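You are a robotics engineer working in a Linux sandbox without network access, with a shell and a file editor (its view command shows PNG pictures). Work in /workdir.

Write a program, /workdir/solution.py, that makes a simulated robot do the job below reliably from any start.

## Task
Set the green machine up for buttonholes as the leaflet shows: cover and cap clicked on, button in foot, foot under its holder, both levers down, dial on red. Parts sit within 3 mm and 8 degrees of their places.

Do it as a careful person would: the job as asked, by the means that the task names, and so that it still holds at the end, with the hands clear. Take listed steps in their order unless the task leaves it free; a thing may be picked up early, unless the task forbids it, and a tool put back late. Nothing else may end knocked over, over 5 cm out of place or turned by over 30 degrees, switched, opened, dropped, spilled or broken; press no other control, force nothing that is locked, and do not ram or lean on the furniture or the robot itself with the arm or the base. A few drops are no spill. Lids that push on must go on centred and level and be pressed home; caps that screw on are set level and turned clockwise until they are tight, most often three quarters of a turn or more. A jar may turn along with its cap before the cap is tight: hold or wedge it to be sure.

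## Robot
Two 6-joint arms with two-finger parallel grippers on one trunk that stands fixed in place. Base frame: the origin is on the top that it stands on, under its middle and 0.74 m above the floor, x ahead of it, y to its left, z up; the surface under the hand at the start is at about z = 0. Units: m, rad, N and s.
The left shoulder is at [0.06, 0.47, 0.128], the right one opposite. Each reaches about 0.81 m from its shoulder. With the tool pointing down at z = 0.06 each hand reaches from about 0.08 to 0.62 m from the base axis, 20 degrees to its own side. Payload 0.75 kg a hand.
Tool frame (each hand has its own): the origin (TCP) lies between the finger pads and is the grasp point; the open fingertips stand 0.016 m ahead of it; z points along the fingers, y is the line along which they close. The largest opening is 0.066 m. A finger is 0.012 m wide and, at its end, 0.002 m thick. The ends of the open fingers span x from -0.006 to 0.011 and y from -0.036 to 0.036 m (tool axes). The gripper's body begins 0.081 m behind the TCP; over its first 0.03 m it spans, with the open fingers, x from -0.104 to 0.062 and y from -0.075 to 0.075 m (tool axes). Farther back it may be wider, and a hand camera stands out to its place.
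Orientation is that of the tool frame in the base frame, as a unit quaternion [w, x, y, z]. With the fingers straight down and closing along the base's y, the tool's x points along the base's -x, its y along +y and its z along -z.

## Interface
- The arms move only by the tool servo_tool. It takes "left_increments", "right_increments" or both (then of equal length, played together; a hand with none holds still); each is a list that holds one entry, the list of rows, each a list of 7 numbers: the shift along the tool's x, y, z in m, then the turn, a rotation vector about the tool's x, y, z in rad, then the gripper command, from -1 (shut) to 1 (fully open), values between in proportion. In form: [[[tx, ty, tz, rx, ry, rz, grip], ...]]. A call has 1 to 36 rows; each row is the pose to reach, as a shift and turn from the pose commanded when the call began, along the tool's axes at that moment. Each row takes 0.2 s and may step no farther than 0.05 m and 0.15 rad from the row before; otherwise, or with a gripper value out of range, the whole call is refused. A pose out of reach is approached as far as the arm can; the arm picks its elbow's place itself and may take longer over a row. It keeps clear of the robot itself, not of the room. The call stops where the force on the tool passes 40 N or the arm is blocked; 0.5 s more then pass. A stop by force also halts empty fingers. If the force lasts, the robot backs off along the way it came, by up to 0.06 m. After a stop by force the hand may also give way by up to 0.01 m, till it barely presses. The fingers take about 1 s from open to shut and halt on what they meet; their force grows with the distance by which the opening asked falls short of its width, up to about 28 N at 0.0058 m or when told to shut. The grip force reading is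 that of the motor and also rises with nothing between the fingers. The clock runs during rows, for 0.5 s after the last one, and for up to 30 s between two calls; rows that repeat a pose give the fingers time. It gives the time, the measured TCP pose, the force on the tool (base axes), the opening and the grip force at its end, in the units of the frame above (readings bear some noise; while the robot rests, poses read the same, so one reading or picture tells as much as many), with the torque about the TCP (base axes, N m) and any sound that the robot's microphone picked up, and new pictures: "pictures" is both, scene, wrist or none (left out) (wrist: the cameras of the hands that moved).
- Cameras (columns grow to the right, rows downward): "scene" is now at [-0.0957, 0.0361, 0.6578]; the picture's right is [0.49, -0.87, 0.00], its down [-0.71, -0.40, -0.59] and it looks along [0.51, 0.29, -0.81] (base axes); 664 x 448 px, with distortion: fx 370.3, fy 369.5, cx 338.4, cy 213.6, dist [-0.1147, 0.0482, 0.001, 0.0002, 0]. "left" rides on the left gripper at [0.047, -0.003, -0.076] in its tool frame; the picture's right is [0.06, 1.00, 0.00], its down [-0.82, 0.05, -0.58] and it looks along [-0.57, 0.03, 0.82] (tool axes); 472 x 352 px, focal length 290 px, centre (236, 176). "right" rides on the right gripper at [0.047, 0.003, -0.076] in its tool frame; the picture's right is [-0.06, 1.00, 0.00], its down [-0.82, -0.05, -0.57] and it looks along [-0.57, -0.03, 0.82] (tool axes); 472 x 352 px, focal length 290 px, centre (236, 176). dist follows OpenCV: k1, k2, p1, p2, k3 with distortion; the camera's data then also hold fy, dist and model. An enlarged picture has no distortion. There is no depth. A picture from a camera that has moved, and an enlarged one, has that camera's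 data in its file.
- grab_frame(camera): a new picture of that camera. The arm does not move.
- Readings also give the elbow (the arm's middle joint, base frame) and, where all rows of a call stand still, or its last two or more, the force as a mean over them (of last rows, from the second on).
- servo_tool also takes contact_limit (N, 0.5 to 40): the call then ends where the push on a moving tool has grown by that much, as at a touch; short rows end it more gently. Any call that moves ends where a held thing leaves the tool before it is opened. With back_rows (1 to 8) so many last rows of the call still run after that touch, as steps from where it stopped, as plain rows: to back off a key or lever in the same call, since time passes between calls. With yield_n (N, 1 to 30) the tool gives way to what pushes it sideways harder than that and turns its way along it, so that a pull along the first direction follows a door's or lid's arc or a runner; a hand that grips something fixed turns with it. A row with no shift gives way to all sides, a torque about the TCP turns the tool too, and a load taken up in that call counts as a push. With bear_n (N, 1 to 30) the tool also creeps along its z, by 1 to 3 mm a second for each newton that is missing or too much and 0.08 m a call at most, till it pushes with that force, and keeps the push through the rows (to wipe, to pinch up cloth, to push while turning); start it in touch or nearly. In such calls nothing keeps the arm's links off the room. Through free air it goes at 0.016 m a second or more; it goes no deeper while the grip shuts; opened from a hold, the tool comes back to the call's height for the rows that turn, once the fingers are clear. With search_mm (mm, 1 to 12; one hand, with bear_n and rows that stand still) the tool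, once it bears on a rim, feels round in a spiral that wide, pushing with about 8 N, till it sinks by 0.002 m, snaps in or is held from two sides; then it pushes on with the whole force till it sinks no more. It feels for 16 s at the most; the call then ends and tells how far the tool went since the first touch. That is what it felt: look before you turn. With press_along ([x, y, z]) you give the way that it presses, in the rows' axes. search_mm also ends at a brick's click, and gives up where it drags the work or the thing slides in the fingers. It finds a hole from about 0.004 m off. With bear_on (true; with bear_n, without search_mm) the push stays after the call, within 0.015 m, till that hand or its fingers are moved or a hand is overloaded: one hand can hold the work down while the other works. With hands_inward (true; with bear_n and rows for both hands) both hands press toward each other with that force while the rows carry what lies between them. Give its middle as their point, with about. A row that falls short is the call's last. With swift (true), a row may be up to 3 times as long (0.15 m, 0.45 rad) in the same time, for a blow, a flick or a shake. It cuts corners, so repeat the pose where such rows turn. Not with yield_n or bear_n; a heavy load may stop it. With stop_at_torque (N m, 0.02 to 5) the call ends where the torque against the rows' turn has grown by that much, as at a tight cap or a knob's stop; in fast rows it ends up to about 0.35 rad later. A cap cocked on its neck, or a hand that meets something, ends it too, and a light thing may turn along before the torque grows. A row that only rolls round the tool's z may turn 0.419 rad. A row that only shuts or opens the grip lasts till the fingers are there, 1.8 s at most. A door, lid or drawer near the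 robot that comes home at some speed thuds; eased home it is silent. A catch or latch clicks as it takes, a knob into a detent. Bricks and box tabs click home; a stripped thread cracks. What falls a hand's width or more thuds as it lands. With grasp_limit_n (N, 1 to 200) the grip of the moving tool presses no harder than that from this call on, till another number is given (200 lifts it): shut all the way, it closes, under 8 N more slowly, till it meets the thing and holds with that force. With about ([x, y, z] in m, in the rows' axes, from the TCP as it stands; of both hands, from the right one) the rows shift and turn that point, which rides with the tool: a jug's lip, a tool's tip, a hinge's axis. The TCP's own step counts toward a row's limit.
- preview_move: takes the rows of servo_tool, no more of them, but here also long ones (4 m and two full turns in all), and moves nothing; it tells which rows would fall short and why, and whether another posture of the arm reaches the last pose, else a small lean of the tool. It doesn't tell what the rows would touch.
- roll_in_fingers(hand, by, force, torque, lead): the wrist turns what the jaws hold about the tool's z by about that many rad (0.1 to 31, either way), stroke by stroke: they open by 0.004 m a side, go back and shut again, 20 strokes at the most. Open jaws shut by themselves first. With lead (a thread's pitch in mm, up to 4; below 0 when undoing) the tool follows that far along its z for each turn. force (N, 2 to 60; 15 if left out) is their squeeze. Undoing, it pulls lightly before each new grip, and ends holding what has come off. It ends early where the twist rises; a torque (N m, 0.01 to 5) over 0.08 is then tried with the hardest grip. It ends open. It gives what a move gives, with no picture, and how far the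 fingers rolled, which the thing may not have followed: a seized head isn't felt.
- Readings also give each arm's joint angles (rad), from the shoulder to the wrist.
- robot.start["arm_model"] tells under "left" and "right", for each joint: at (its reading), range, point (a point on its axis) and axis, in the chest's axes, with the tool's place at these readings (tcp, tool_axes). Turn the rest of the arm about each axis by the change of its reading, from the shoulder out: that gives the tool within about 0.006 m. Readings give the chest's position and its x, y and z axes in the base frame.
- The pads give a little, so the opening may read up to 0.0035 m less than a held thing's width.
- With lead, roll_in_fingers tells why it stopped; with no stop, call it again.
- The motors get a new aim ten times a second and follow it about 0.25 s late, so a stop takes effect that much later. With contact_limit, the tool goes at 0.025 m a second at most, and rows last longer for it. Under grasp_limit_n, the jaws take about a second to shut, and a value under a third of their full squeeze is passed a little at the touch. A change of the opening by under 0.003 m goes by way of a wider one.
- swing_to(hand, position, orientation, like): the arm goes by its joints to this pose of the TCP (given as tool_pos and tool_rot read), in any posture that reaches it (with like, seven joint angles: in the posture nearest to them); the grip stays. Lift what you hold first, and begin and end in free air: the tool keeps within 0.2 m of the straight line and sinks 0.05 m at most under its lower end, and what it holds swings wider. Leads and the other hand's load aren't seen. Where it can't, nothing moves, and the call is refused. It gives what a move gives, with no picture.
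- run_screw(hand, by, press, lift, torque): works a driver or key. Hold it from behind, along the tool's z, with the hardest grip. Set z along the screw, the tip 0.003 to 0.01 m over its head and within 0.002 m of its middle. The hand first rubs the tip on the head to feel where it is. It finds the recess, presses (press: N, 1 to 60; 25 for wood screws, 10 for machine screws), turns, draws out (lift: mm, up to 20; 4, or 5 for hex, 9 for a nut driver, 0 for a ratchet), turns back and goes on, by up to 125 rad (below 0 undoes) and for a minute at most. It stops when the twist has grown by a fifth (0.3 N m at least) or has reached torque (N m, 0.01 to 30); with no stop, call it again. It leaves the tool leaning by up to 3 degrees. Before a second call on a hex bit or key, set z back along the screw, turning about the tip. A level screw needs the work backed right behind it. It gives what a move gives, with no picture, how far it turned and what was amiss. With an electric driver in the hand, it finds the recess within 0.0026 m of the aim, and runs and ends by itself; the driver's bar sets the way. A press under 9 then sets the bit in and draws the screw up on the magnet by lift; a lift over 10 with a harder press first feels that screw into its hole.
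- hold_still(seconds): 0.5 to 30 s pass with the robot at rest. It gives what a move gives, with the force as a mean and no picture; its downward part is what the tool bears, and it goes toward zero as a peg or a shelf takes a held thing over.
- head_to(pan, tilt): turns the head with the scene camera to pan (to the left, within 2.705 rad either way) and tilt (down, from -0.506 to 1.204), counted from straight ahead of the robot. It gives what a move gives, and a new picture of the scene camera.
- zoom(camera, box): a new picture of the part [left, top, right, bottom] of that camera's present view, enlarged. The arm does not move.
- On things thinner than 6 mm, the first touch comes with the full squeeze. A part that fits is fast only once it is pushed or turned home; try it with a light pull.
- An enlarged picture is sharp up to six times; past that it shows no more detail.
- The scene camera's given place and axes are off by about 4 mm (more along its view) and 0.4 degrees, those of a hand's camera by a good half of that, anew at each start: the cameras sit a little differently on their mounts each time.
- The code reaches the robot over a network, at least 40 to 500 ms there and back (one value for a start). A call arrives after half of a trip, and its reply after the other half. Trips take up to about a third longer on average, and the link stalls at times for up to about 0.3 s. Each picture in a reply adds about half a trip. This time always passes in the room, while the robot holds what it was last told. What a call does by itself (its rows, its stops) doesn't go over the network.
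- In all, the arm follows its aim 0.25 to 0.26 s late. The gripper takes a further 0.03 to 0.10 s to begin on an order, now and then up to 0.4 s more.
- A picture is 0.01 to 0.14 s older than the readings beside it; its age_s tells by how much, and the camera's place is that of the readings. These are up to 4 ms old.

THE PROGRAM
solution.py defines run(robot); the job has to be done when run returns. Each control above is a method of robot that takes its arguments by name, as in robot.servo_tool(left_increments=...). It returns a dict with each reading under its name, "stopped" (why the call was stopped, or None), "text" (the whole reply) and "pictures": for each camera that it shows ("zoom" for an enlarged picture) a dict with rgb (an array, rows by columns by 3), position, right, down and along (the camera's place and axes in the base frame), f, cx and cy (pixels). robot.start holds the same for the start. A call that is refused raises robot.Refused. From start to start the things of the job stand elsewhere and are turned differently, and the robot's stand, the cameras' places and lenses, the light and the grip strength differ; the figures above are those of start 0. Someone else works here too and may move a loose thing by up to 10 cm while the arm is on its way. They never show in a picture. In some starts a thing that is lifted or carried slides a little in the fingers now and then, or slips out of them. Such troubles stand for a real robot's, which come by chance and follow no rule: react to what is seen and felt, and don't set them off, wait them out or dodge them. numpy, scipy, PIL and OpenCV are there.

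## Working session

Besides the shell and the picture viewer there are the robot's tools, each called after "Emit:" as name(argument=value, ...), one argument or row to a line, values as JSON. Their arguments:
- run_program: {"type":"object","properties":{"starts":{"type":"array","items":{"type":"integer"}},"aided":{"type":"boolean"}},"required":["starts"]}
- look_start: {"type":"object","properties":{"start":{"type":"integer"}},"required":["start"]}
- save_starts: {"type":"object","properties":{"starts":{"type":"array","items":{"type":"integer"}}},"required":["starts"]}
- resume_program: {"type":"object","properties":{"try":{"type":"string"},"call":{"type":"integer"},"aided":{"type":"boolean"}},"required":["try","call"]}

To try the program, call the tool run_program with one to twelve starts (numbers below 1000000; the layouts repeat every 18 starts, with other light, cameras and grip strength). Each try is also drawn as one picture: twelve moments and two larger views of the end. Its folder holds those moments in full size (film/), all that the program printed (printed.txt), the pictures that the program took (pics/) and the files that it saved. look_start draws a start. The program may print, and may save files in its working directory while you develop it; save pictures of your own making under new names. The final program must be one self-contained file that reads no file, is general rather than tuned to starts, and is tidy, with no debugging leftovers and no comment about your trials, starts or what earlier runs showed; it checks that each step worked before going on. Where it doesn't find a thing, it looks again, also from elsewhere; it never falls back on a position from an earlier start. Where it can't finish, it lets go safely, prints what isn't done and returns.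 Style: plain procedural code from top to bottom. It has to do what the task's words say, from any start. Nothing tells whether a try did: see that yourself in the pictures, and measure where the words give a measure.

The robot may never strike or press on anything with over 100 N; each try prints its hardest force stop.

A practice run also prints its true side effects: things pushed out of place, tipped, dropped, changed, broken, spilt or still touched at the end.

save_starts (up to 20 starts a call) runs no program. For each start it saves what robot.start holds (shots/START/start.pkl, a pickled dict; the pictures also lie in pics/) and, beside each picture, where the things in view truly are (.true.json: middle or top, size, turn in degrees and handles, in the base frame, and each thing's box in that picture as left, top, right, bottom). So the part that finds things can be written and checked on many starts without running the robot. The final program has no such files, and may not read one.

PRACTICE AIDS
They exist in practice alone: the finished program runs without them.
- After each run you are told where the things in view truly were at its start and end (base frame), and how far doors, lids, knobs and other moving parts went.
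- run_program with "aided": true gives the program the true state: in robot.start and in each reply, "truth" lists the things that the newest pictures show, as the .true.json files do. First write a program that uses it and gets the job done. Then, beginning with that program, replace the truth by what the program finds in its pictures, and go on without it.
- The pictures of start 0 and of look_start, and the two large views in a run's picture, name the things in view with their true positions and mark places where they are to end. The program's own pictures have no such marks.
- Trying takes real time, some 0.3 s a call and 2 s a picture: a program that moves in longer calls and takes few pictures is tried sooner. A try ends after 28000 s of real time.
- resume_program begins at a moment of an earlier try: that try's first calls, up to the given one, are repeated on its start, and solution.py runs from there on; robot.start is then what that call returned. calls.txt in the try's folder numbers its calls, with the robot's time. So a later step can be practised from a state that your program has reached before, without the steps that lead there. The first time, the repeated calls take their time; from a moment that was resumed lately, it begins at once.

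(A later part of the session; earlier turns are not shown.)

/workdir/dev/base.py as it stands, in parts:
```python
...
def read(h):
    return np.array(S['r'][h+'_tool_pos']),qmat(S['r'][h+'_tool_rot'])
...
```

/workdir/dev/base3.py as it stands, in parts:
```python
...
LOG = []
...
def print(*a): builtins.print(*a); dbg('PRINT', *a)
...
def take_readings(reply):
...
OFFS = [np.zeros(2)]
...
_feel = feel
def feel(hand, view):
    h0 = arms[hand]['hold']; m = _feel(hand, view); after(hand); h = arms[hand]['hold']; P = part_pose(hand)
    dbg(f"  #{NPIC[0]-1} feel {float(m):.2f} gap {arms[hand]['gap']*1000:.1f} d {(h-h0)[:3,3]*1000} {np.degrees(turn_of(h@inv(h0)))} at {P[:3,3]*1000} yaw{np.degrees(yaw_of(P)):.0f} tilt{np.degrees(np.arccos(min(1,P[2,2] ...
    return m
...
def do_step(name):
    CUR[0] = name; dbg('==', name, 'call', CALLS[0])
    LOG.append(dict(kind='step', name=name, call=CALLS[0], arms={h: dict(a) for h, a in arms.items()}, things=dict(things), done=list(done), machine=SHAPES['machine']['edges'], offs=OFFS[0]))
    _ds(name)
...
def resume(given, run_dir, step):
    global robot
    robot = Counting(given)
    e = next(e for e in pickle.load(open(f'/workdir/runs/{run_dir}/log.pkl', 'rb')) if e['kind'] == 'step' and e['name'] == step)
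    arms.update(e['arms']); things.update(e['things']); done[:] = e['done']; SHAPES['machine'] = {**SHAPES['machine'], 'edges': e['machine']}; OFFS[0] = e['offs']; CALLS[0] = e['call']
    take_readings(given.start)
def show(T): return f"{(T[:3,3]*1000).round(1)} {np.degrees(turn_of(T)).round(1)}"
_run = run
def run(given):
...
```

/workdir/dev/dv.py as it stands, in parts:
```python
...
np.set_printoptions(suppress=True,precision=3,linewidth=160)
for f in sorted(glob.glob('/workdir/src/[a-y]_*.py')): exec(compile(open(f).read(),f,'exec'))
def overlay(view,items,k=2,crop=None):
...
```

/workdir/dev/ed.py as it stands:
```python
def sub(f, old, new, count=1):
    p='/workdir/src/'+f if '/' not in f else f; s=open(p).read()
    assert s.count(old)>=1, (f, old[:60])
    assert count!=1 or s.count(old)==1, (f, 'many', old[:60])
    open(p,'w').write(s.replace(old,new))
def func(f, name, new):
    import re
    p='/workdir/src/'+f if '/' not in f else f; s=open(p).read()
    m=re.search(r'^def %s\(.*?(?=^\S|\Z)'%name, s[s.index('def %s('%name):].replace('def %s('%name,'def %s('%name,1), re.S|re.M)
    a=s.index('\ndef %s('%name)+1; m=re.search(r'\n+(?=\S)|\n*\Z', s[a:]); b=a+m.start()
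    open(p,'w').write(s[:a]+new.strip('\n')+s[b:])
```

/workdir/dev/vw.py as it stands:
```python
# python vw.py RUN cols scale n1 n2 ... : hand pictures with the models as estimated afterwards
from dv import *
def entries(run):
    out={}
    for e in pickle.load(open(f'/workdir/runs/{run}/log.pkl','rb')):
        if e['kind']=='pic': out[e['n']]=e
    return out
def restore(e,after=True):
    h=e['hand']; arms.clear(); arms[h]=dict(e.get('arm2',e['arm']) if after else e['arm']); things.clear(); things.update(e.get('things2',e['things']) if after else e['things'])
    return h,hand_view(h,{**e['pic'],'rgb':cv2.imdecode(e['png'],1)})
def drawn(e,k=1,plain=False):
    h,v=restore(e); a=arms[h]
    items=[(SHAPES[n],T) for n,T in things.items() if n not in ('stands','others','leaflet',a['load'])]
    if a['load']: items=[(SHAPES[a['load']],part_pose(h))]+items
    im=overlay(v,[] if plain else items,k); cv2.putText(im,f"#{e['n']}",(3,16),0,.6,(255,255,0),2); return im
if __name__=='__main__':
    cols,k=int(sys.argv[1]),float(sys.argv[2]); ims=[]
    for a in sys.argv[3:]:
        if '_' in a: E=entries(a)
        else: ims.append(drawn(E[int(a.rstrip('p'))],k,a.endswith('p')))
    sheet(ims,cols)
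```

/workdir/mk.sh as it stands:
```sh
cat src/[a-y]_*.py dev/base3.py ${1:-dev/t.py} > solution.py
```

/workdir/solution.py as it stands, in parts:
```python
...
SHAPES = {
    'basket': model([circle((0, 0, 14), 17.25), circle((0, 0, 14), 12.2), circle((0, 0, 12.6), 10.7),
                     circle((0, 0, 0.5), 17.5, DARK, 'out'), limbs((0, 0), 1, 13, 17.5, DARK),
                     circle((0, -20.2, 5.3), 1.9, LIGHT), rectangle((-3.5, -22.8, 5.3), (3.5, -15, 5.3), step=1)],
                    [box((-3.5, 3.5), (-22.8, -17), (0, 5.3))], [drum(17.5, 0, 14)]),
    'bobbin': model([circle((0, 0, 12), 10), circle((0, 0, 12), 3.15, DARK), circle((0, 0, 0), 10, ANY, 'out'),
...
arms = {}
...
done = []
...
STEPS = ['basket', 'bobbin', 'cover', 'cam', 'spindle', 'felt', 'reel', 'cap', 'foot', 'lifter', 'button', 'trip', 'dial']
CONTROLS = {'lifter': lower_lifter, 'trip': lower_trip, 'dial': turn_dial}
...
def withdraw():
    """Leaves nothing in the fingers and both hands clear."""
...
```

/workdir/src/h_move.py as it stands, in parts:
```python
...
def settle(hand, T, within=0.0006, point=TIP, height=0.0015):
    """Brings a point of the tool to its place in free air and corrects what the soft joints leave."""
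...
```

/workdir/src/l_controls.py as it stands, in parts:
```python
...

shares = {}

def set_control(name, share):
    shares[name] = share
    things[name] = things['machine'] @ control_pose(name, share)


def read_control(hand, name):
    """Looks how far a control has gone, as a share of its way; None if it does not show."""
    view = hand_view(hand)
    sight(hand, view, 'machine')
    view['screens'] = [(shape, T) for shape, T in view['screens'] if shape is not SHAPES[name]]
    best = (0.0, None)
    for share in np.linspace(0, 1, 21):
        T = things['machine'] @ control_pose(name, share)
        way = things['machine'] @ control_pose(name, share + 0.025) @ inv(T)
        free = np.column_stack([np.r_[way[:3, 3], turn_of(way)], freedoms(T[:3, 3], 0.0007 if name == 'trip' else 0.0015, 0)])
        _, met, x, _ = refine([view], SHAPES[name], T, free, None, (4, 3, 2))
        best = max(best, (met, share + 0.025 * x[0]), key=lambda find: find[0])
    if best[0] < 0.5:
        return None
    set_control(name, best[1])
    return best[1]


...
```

```bash
cd /workdir; sed -i 's/\bshares\[/settings[/g; s/^shares = {}/settings = {}/' src/l_controls.py; python3 - <<'E'
import re,glob
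for f in glob.glob('/workdir/src/[a-y]_*.py'):
    s=open(f).read(); t=re.sub(r'\n{4,}','\n\n\n',s)
    if t!=s: open(f,'w').write(t)
E
cd dev; python3 - <<'E'
from ed import *
s=open('base3.py').read()
s=s.replace("    take_readings(given.start)\n","    take_readings(given.start)\n    settings.update(e.get('settings', dict.fromkeys(CONTROLS, 0)))\n").replace("machine=SHAPES['machine']['edges'], offs=OFFS[0]))","machine=SHAPES['machine']['edges'], offs=OFFS[0], settings=dict(settings)))")
s=s.replace("def feel(hand, view):\n    h0 = arms[hand]['hold']; m = _feel(hand, view);","def feel(hand, view, *a):\n    h0 = arms[hand]['hold']; m = _feel(hand, view, *a);")
s+='''
def rest_of(given, run_dir, step, last=None):
    try:
        resume(given, run_dir, step)
        for name in STEPS[STEPS.index(step):STEPS.index(last or STEPS[-1]) + 1]:
            do_step(name); done.append(name)
        withdraw()
    except Exception: print(traceback.format_exc())
    finally: pickle.dump(LOG, open('log.pkl', 'wb'))
'''
open('base3.py','w').write(s)
E
cat > t.py <<'E'
_full = run
def run(given):
    if given.start['t'] < 1: return _full(given)
    rest_of(given, '028_start17', 'lifter')
E
cd ..; cat src/[a-y]_*.py > solution.py; cat dev/fake.py | head -30; mkdir -p /tmp/f; cd /tmp/f; time python3 /workdir/dev/fake.py 0 2>&1 | tail -5; cd /workdir; sh mk.sh
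```

```text
# dry run with a kinematic stand-in robot, to catch plain errors
import pickle,sys,numpy as np,time
ns={}; exec(compile(open('/workdir/solution.py').read(),'solution.py','exec'),ns); globals().update({k:v for k,v in ns.items() if not k.startswith('__')})
class Fake:
    class Refused(Exception): pass
    def __init__(s,n):
        s.start=pickle.load(open(f'/workdir/shots/{n}/start.pkl','rb')); s.r=dict(s.start); s.e=pickle.load(open(f'/workdir/runs/009_start{n}/log.pkl','rb'))[0]; s.k=0; s.rows=0
        s.T={h:links(h,np.delete(s.r[h+'_joint angles'],2)*MIRROR[h])[-1] for h in OTHER}
    def head_to(s,**k): s.k=0; return {**s.r,'pictures':{'scene':s.e['pics'][0]}}
    def zoom(s,**k): s.k+=1; return {'pictures':{'zoom':s.e['pics'][[5,1,2,3,4][(s.k-1)%5]]}}
    def grab_frame(s,camera): return s.r
    def servo_tool(s,**k):
        for h in OTHER:
            if h+'_increments' in k:
                rows=k[h+'_increments'][0]; assert 1<=len(rows)<=36; P=np.eye(4); s.rows+=len(rows)+2.5
                for r in rows:
                    Q=pose(r[:3],r[3:6]); d,a=gap_between(P,Q); assert d<=.05 and a<=.15,(d,a); P=Q
                s.T[h]=s.T[h]@P; q=joints_for(h,s.T[h]); s.r[h+'_joint angles']=np.insert(q*MIRROR[h],2,0); s.r[h+'_tool_pos']=s.T[h][:3,3]; s.r[h+'_tool_rot']=np.roll(Rotation.from_matrix(s.T[h][:3,:3]).as_quat(),1); s.r['text']='t: 0'; s.r[h+'_finger_gap']=(rows[-1][6]+1)*.033 or W[0]
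        return s.r
W=[0]
ns['clicked']=lambda s:min(a['gap'] for a in ns['arms'].values())<.01; ns['sight']=lambda *a,**k:1.0; ns['feel']=lambda *a:1.0; ns['seated']=lambda *a:True
_pp=ns['plan_pick']
def pp(*a):
    p=_pp(*a)
    if p: W[0]=p['width']
    return p
ns['plan_pick']=pp
ns['read_control']=lambda h,n: 1.0 if np.allclose(ns['things'][n],ns['things']['machine']@ns['control_pose'](n,1)) else 0.0
f=Fake(int(sys.argv[1])); t=time.time(); run(f); print('cpu',time.time()-t,'robot s',f.rows*.2)
cpu 79.07551050186157 robot s 747.3000000000001
real	1m19.596s
user	1m19.399s
sys	0m0.744s
```

Emit:
resume_program(
  try="028_start17",
  call=574,
  aided=true,
)

```text
start 17: the program ran to its end; ended at 1480 s after 133 calls; force stops 0; side effects: none; picture: runs/029_start17/film.png
truly, at the start (base frame, m): black bobbin basket middle [0.07, 0.343, 0.007], turned 19.0 degrees; plastic bobbin middle [0.411, 0.426, 0.006], turned 87.0 degrees; yellow buttonhole cam middle [0.276, 0.394, 0.008], turned -35.0 degrees; long spool spindle middle [0.154, 0.083, 0.045], turned 0.0 degrees; red felt washer middle [0.381, 0.303, 0.016], turned -81.0 degrees; silk reel middle [0.264, 0.268, 0.027], turned -96.0 degrees; grey sliding foot middle [0.342, 0.165, 0.005], turned 77.0 degrees; coat button middle [0.391, 0.242, 0.017], turned -81.0 degrees; smoked well cover middle [0.163, 0.178, 0.006], turned 2.0 degrees; reel cap middle [0.382, 0.475, 0.008], turned -154.0 degrees; green pattern dial middle [0.285, -0.162, 0.156], turned to -60.0 degrees (shut -60.0, open 60.0); small parts rest middle [0.381, 0.303, 0.01], turned -81.0 degrees; red trip lever middle [0.383, 0.057, 0.132], slid to 0.0 (shut 0.0, open 0.036)
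truly, at the end (base frame, m): yellow buttonhole cam middle [0.349, -0.065, 0.245], turned -90.0 degrees; long spool spindle middle [0.351, -0.158, 0.269], turned -30.0 degrees; silk reel middle [0.351, -0.159, 0.277], turned 99.0 degrees; grey sliding foot middle [0.376, 0.034, 0.077], turned -90.0 degrees; coat button middle [0.426, 0.031, 0.078], turned 140.0 degrees; smoked well cover middle [0.304, 0.032, 0.075], turned -90.0 degrees; reel cap middle [0.351, -0.158, 0.312], turned 35.0 degrees; green pattern dial middle [0.285, -0.162, 0.156], turned to 60.0 degrees (shut -60.0, open 60.0); small parts rest middle [0.382, 0.304, 0.01], turned -81.0 degrees; buttonhole leaflet middle [0.577, 0.308, 0.133], turned -91.0 degrees
truly, parts that move: green pattern dial turns from -60 (shut) to 60 (open) degrees: -60 at the start, -60 to 60 on the way, 60 at the end; red trip lever slides from 0 (shut) to 36 (open) mm: 0 at the start, 0 to 36 on the way, 36 at the end; cream lifter lever turns from 0 (shut) to 55 (open) degrees: 0 at the start, 0 to 55 on the way, 55 at the end; spare machine foot holder slides from 0 (shut) to 9 (open) mm: 0 at the start, 0 to 9 on the way, 9 at the end
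```

```bash
cd /workdir; cut -c1-190 runs/$(ls runs | tail -1)/detail.txt | head -60
```

```text
== lifter call 574
  #0 sight machine 0.80 tool [1.2 0.7 1.1] 0.3 
  #0 control lifter -0.008 truth 0.0
  #1 sight machine 0.68 tool [-0.7  0.1 -0.9] 0.1 
  #1 control lifter 0.704 truth 39.7
  #2 sight machine 0.88 tool [ 1.9 -2.1 -1. ] 0.7 
  #2 control lifter 0.746 truth 39.7
    ! 1215.1 heard: click
  #3 sight machine 0.78 tool [-1.   0.6  0.4] 0.2 
  #3 control lifter -0.008 truth -0.0
  #4 sight machine 0.72 tool [-0.5 -0.7 -0.3] 0.2 
  #4 seat foot mets [0.72, 0.73] [ 1.4 -0.3 -0.3] [ 0.1 -0.4 -0.6] seat [380.4  33.5  72.4] truth [382.6  34.6] z72 yaw-1 tilt0
  #5 feel 0.78 gap 19.9 d [ 0.4 -0.3 -1.5] [ 0.3  0.8 -0.2] at [376.9  99.   79.6] yaw0 tilt0.8 truth [378.6 100.6] z78 yaw1 tilt0
  #5 sight machine 0.89 tool [ 0.5 -0.   0.3] 0.1 
  #6 feel 0.64 gap 19.9 d [-0.5  0.1  1.6] [-0.1 -0.8  0.1] at [377.5  33.6  72.8] yaw-0 tilt1.0 truth [378.6  35.6] z71 yaw0 tilt1
  #6 sight machine 0.64 tool [-0.2 -0.  -0. ] 0.1 
  over [-0.7  0.1  2.6] tilt 0.2
  down [-1.1 -0.3  2.2] tilt 0.3
  #7 feel 0.64 gap 19.9 d [0.2 0.1 0.2] [-0.1  0.   0.1] at [378.3  32.9  73.4] yaw-1 tilt0.3 truth [379.6  34.6] z73 yaw0 tilt1
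  #7 sight machine 0.63 tool [0.1 0.2 0.1] 0.1 
  release [-1.  -0.5  1.1] tilt 0.3
  #8 sight machine 0.69 tool [-0.1 -0.1 -0. ] 0.0 
  #8 seat foot mets [0.69, 0.79] [ 0.2  0.2 -0.8] [-0.  -0.3 -0.2] seat [378.3  33.5  72.4] truth [378.6  35.6] z72 yaw0 tilt0
  #9 sight machine 0.81 tool [1.5 0.6 0.7] 0.2 
  #9 control lifter -0.005 truth 0.0
    ! 1309.0 heard: click
  #10 sight machine 0.66 tool [-0.6  0.  -0.8] 0.1 
  #10 control lifter 0.997 truth 55.0
== button call 636
  #11 sight rest 0.83 tool [-1.1 -1.  -1.5] 0.4 at [383.6 305.7   0. ] 9 truth [385.6 305.6] z0 yaw9 tilt0
  #11 sight button 0.83 tool [ 0.1 -0.3  0.1] 0.1 at [394.3 244.3  14. ] -81 truth [395.6 244.6] z14 yaw9 tilt0
  #12 sight rest 0.65 tool [-0.1  0.1  0.1] 0.0 at [383.9 305.5   0. ] 9 truth [385.6 305.6] z0 yaw9 tilt0
  #12 sight button 0.88 tool [ 0.  -0.1  0.1] 0.0 at [394.4 244.5  14. ] -171 truth [395.6 244.6] z14 yaw9 tilt0
  #13 feel 0.83 gap 18.5 d [-0.8  0.   0.3] [ 0.2 -0.2 -0.3] at [392.5 245.4  40.3] yaw-171 tilt0.6 truth [393.6 245.6] z41 yaw9 tilt1
  took button ('left', True) lean -34
  #14 feel 0.80 gap 18.5 d [ 0.   0.  -0.3] [-0.1  0.1  0.1] at [429.4  50.  101.2] yaw44 tilt0.7 truth [429.6  51.6] z100 yaw-136 tilt1
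  #14 sight machine 0.72 tool [-0.4  2.2 -1.8] 0.6 
  #14 sight foot 0.76 tool [-0.3 -0.2  0.5] 0.1 at [378.9  33.6  72.4] -0 truth [379.6  35.6] z72 yaw0 tilt0
  #15 feel 0.80 gap 18.5 d [ 0.7  0.  -0.6] [-0.6  0.4  0.9] at [429.8  31.6  93.3] yaw44 tilt0.7 truth [430.6  31.6] z93 yaw-135 tilt0
  #15 sight machine 0.69 tool [ 0.6 -0.   0.4] 0.1 
  #15 sight foot 0.80 tool [-0.2 -0.  -0.1] 0.0 at [379.2  33.6  72.4] -0 truth [379.6  35.6] z72 yaw0 tilt0
  over [ 0.4  0.2 11.8] tilt 0.0
  down [ 2.4  0.1 12.3] tilt 0.4
  #16 feel 0.76 gap 18.5 d [-0.4 -0.   0.4] [ 0.7 -0.2 -1. ] at [431.1  33.2  84.7] yaw46 tilt0.1 truth [431.6  33.6] z85 yaw-134 tilt0
  #16 sight machine 0.70 tool [0.3 0.3 0.1] 0.0 
  #16 sight foot 0.84 tool [-0.  -0.1  0.1] 0.0 at [379.3  33.7  72.4] -0 truth [379.6  35.6] z72 yaw0 tilt0
  #17 feel 0.74 gap 18.5 d [0. 0. 0.] [ 0.   0.  -0.1] at [428.6  33.6  82.9] yaw45 tilt0.1 truth [428.6  33.6] z83 yaw-136 tilt1
  #17 sight machine 0.72 tool [0.1 0.1 0. ] 0.0 
  #17 sight foot 0.85 tool [-0.1 -0.   0. ] 0.0 at [379.4  33.7  72.4] -0 truth [379.6  35.6] z72 yaw0 tilt0
  release [-0.3  0.1  7.6] tilt 0.1
  #18 sight machine 0.77 tool [0.3 0.  0.3] 0.2 
  #18 sight foot 0.79 tool [-0.   0.  -0.1] 0.0 at [379.4  33.8  72.4] -0 truth [379.6  35.6] z72 yaw0 tilt0
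  #18 seat button mets [0.77, 0.79, 0.66] [-0.1 -0.6 -0.1] [ 0.  -0.1  0.8] seat [428.9  33.6  75.3] truth [429.6  32.6] z75 yaw-130 tilt0
== trip call 684
  #19 sight machine 0.48 tool [0. 0. 0.] 0.0 
  #19 control trip 0.198 truth 0.0
  #20 sight machine 0.68 tool [-0.4 -0.8  0.8] 0.4 
  #20 control trip 1.0 truth 0.036
== dial call 693
  #21 sight machine 0.96 tool [ 0.4 -0.9 -0.3] 0.1 
```

```bash
cd /workdir; for d in runs/028_start* runs/021_start*; do grep -B1 -h "control \(trip\|dial\)" $d/detail.txt | grep -v '^--' | awk '/sight machine/{printf "(%s) ", $4} /control/{printf "%s %s/%s  ", $3,$4,$6}'; echo; done | grep .; for s in 1 2 4 6 8 10 12 13; do grep -B1 -h "control lifter" runs/028_start$s/detail.txt | awk '/sight machine/{printf "(%s) ", $4} /control/{printf "%s %s/%s  ", $3,$4,$6}'; echo; done; python3 dev/vw.py 4 1 029_start17 19 19p 20 20p
```

```text
(0.51) trip 0.348/0.0  (0.67) trip 1.001/0.036  (0.93) dial -0.009/-60.0  (0.66) dial 1.004/60.0  
(0.45) trip 0.346/0.0  (0.66) trip 1.004/0.036  (0.87) dial -0.008/-60.0  (0.56) dial 1.011/60.0  
(0.53) trip 0.048/0.0  (0.61) trip 1.001/0.036  (0.53) dial 0.039/-60.0  (0.62) dial 1.004/60.0  
(0.48) trip 0.031/0.0  (0.65) trip 0.995/0.036  (0.91) dial -0.007/-60.0  (0.61) dial 1.009/59.8  
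(0.49) trip 0.046/0.0  (0.70) trip 0.999/0.036  (0.89) dial -0.007/-60.0  (0.66) dial 1.002/60.0  
(0.57) trip 0.146/0.0  (0.66) trip 0.951/0.036  (0.86) dial -0.009/-60.0  (0.60) dial 1.0/60.0  
(0.56) trip 0.055/0.0  (0.68) trip 1.002/0.036  (0.84) dial -0.008/-60.0  (0.60) dial 1.007/60.0  
(0.45) trip 0.447/0.0  (0.68) trip 1.002/0.036  (0.97) dial -0.01/-60.0  (0.62) dial 1.007/60.0  
(0.50) trip 0.049/0.0  (0.67) trip 0.999/0.036  (0.94) dial 0.036/-60.0  (0.66) dial 1.007/59.9  
(0.54) trip 0.052/0.0  (0.66) trip 1.003/0.036  (0.66) dial None/-60.0  (0.54) dial 0.935/52.0  (0.58) dial 0.941/52.0  (0.60) dial 0.994/60.0  
(0.63) trip 0.144/0.0  (0.69) trip 0.951/0.036  (0.93) dial -0.002/-60.0  (0.63) dial 1.006/60.0  
(0.51) trip 0.045/0.0  (0.65) trip 0.998/0.036  (0.92) dial 0.039/-60.0  (0.63) dial 1.006/60.0  
(0.49) trip 0.055/0.0  (0.65) trip 1.004/0.036  (0.89) dial -0.004/-60.0  (0.58) dial 1.007/60.0  
(0.82) lifter 0.012/0.0  (0.75) lifter 0.99/55.0  
(0.85) lifter -0.019/0.0  (0.67) lifter 0.972/54.3  
(0.85) lifter 0.001/0.0  (0.75) lifter 0.996/55.0  
(0.85) lifter 0.004/0.0  (0.76) lifter 0.993/55.0  
(0.95) lifter 0.026/0.0  (0.80) lifter 1.006/55.0  
(0.81) lifter -0.012/0.0  (0.68) lifter 0.993/54.4  
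(0.76) lifter -0.002/0.1  (0.69) lifter 1.002/55.0  
(0.98) lifter 0.014/0.0  (0.82) lifter 1.012/55.0  
```

View /workdir/pics/m.png

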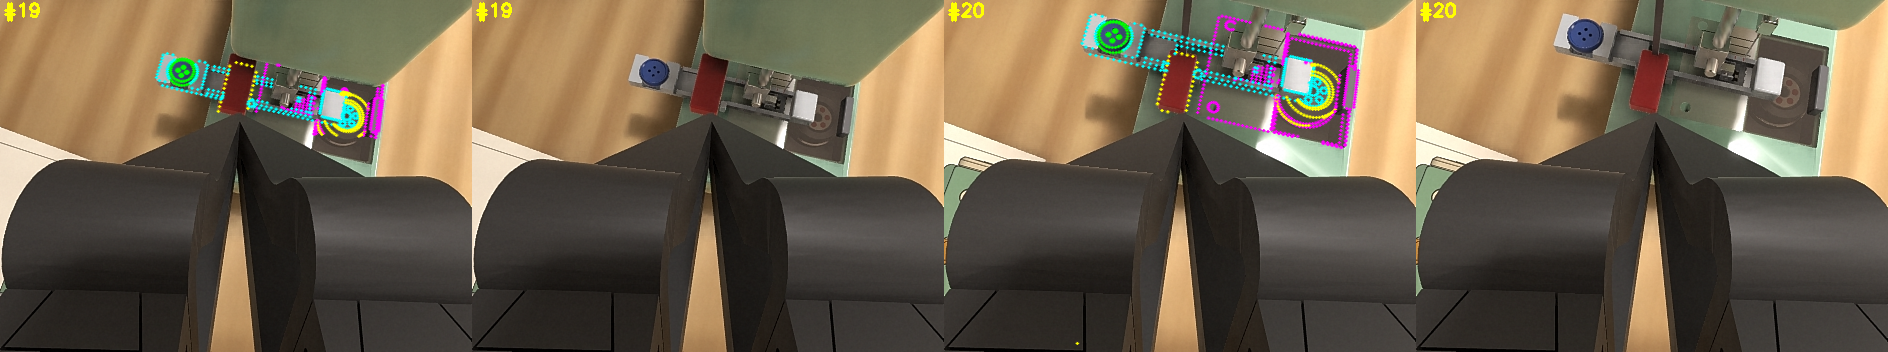

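```bash
cd /workdir/dev; python3 - <<'E'
from ed import *
sub('l_controls.py','''    read_control(hand, name)
    settle(''','''    read_control(hand, name)
    if name == 'trip':
        set_control(name, 0)
    settle(''')
E
: > t.py; cd ..; sh mk.sh
cp -r src /tmp/src_029
```

```text
(no output)
```

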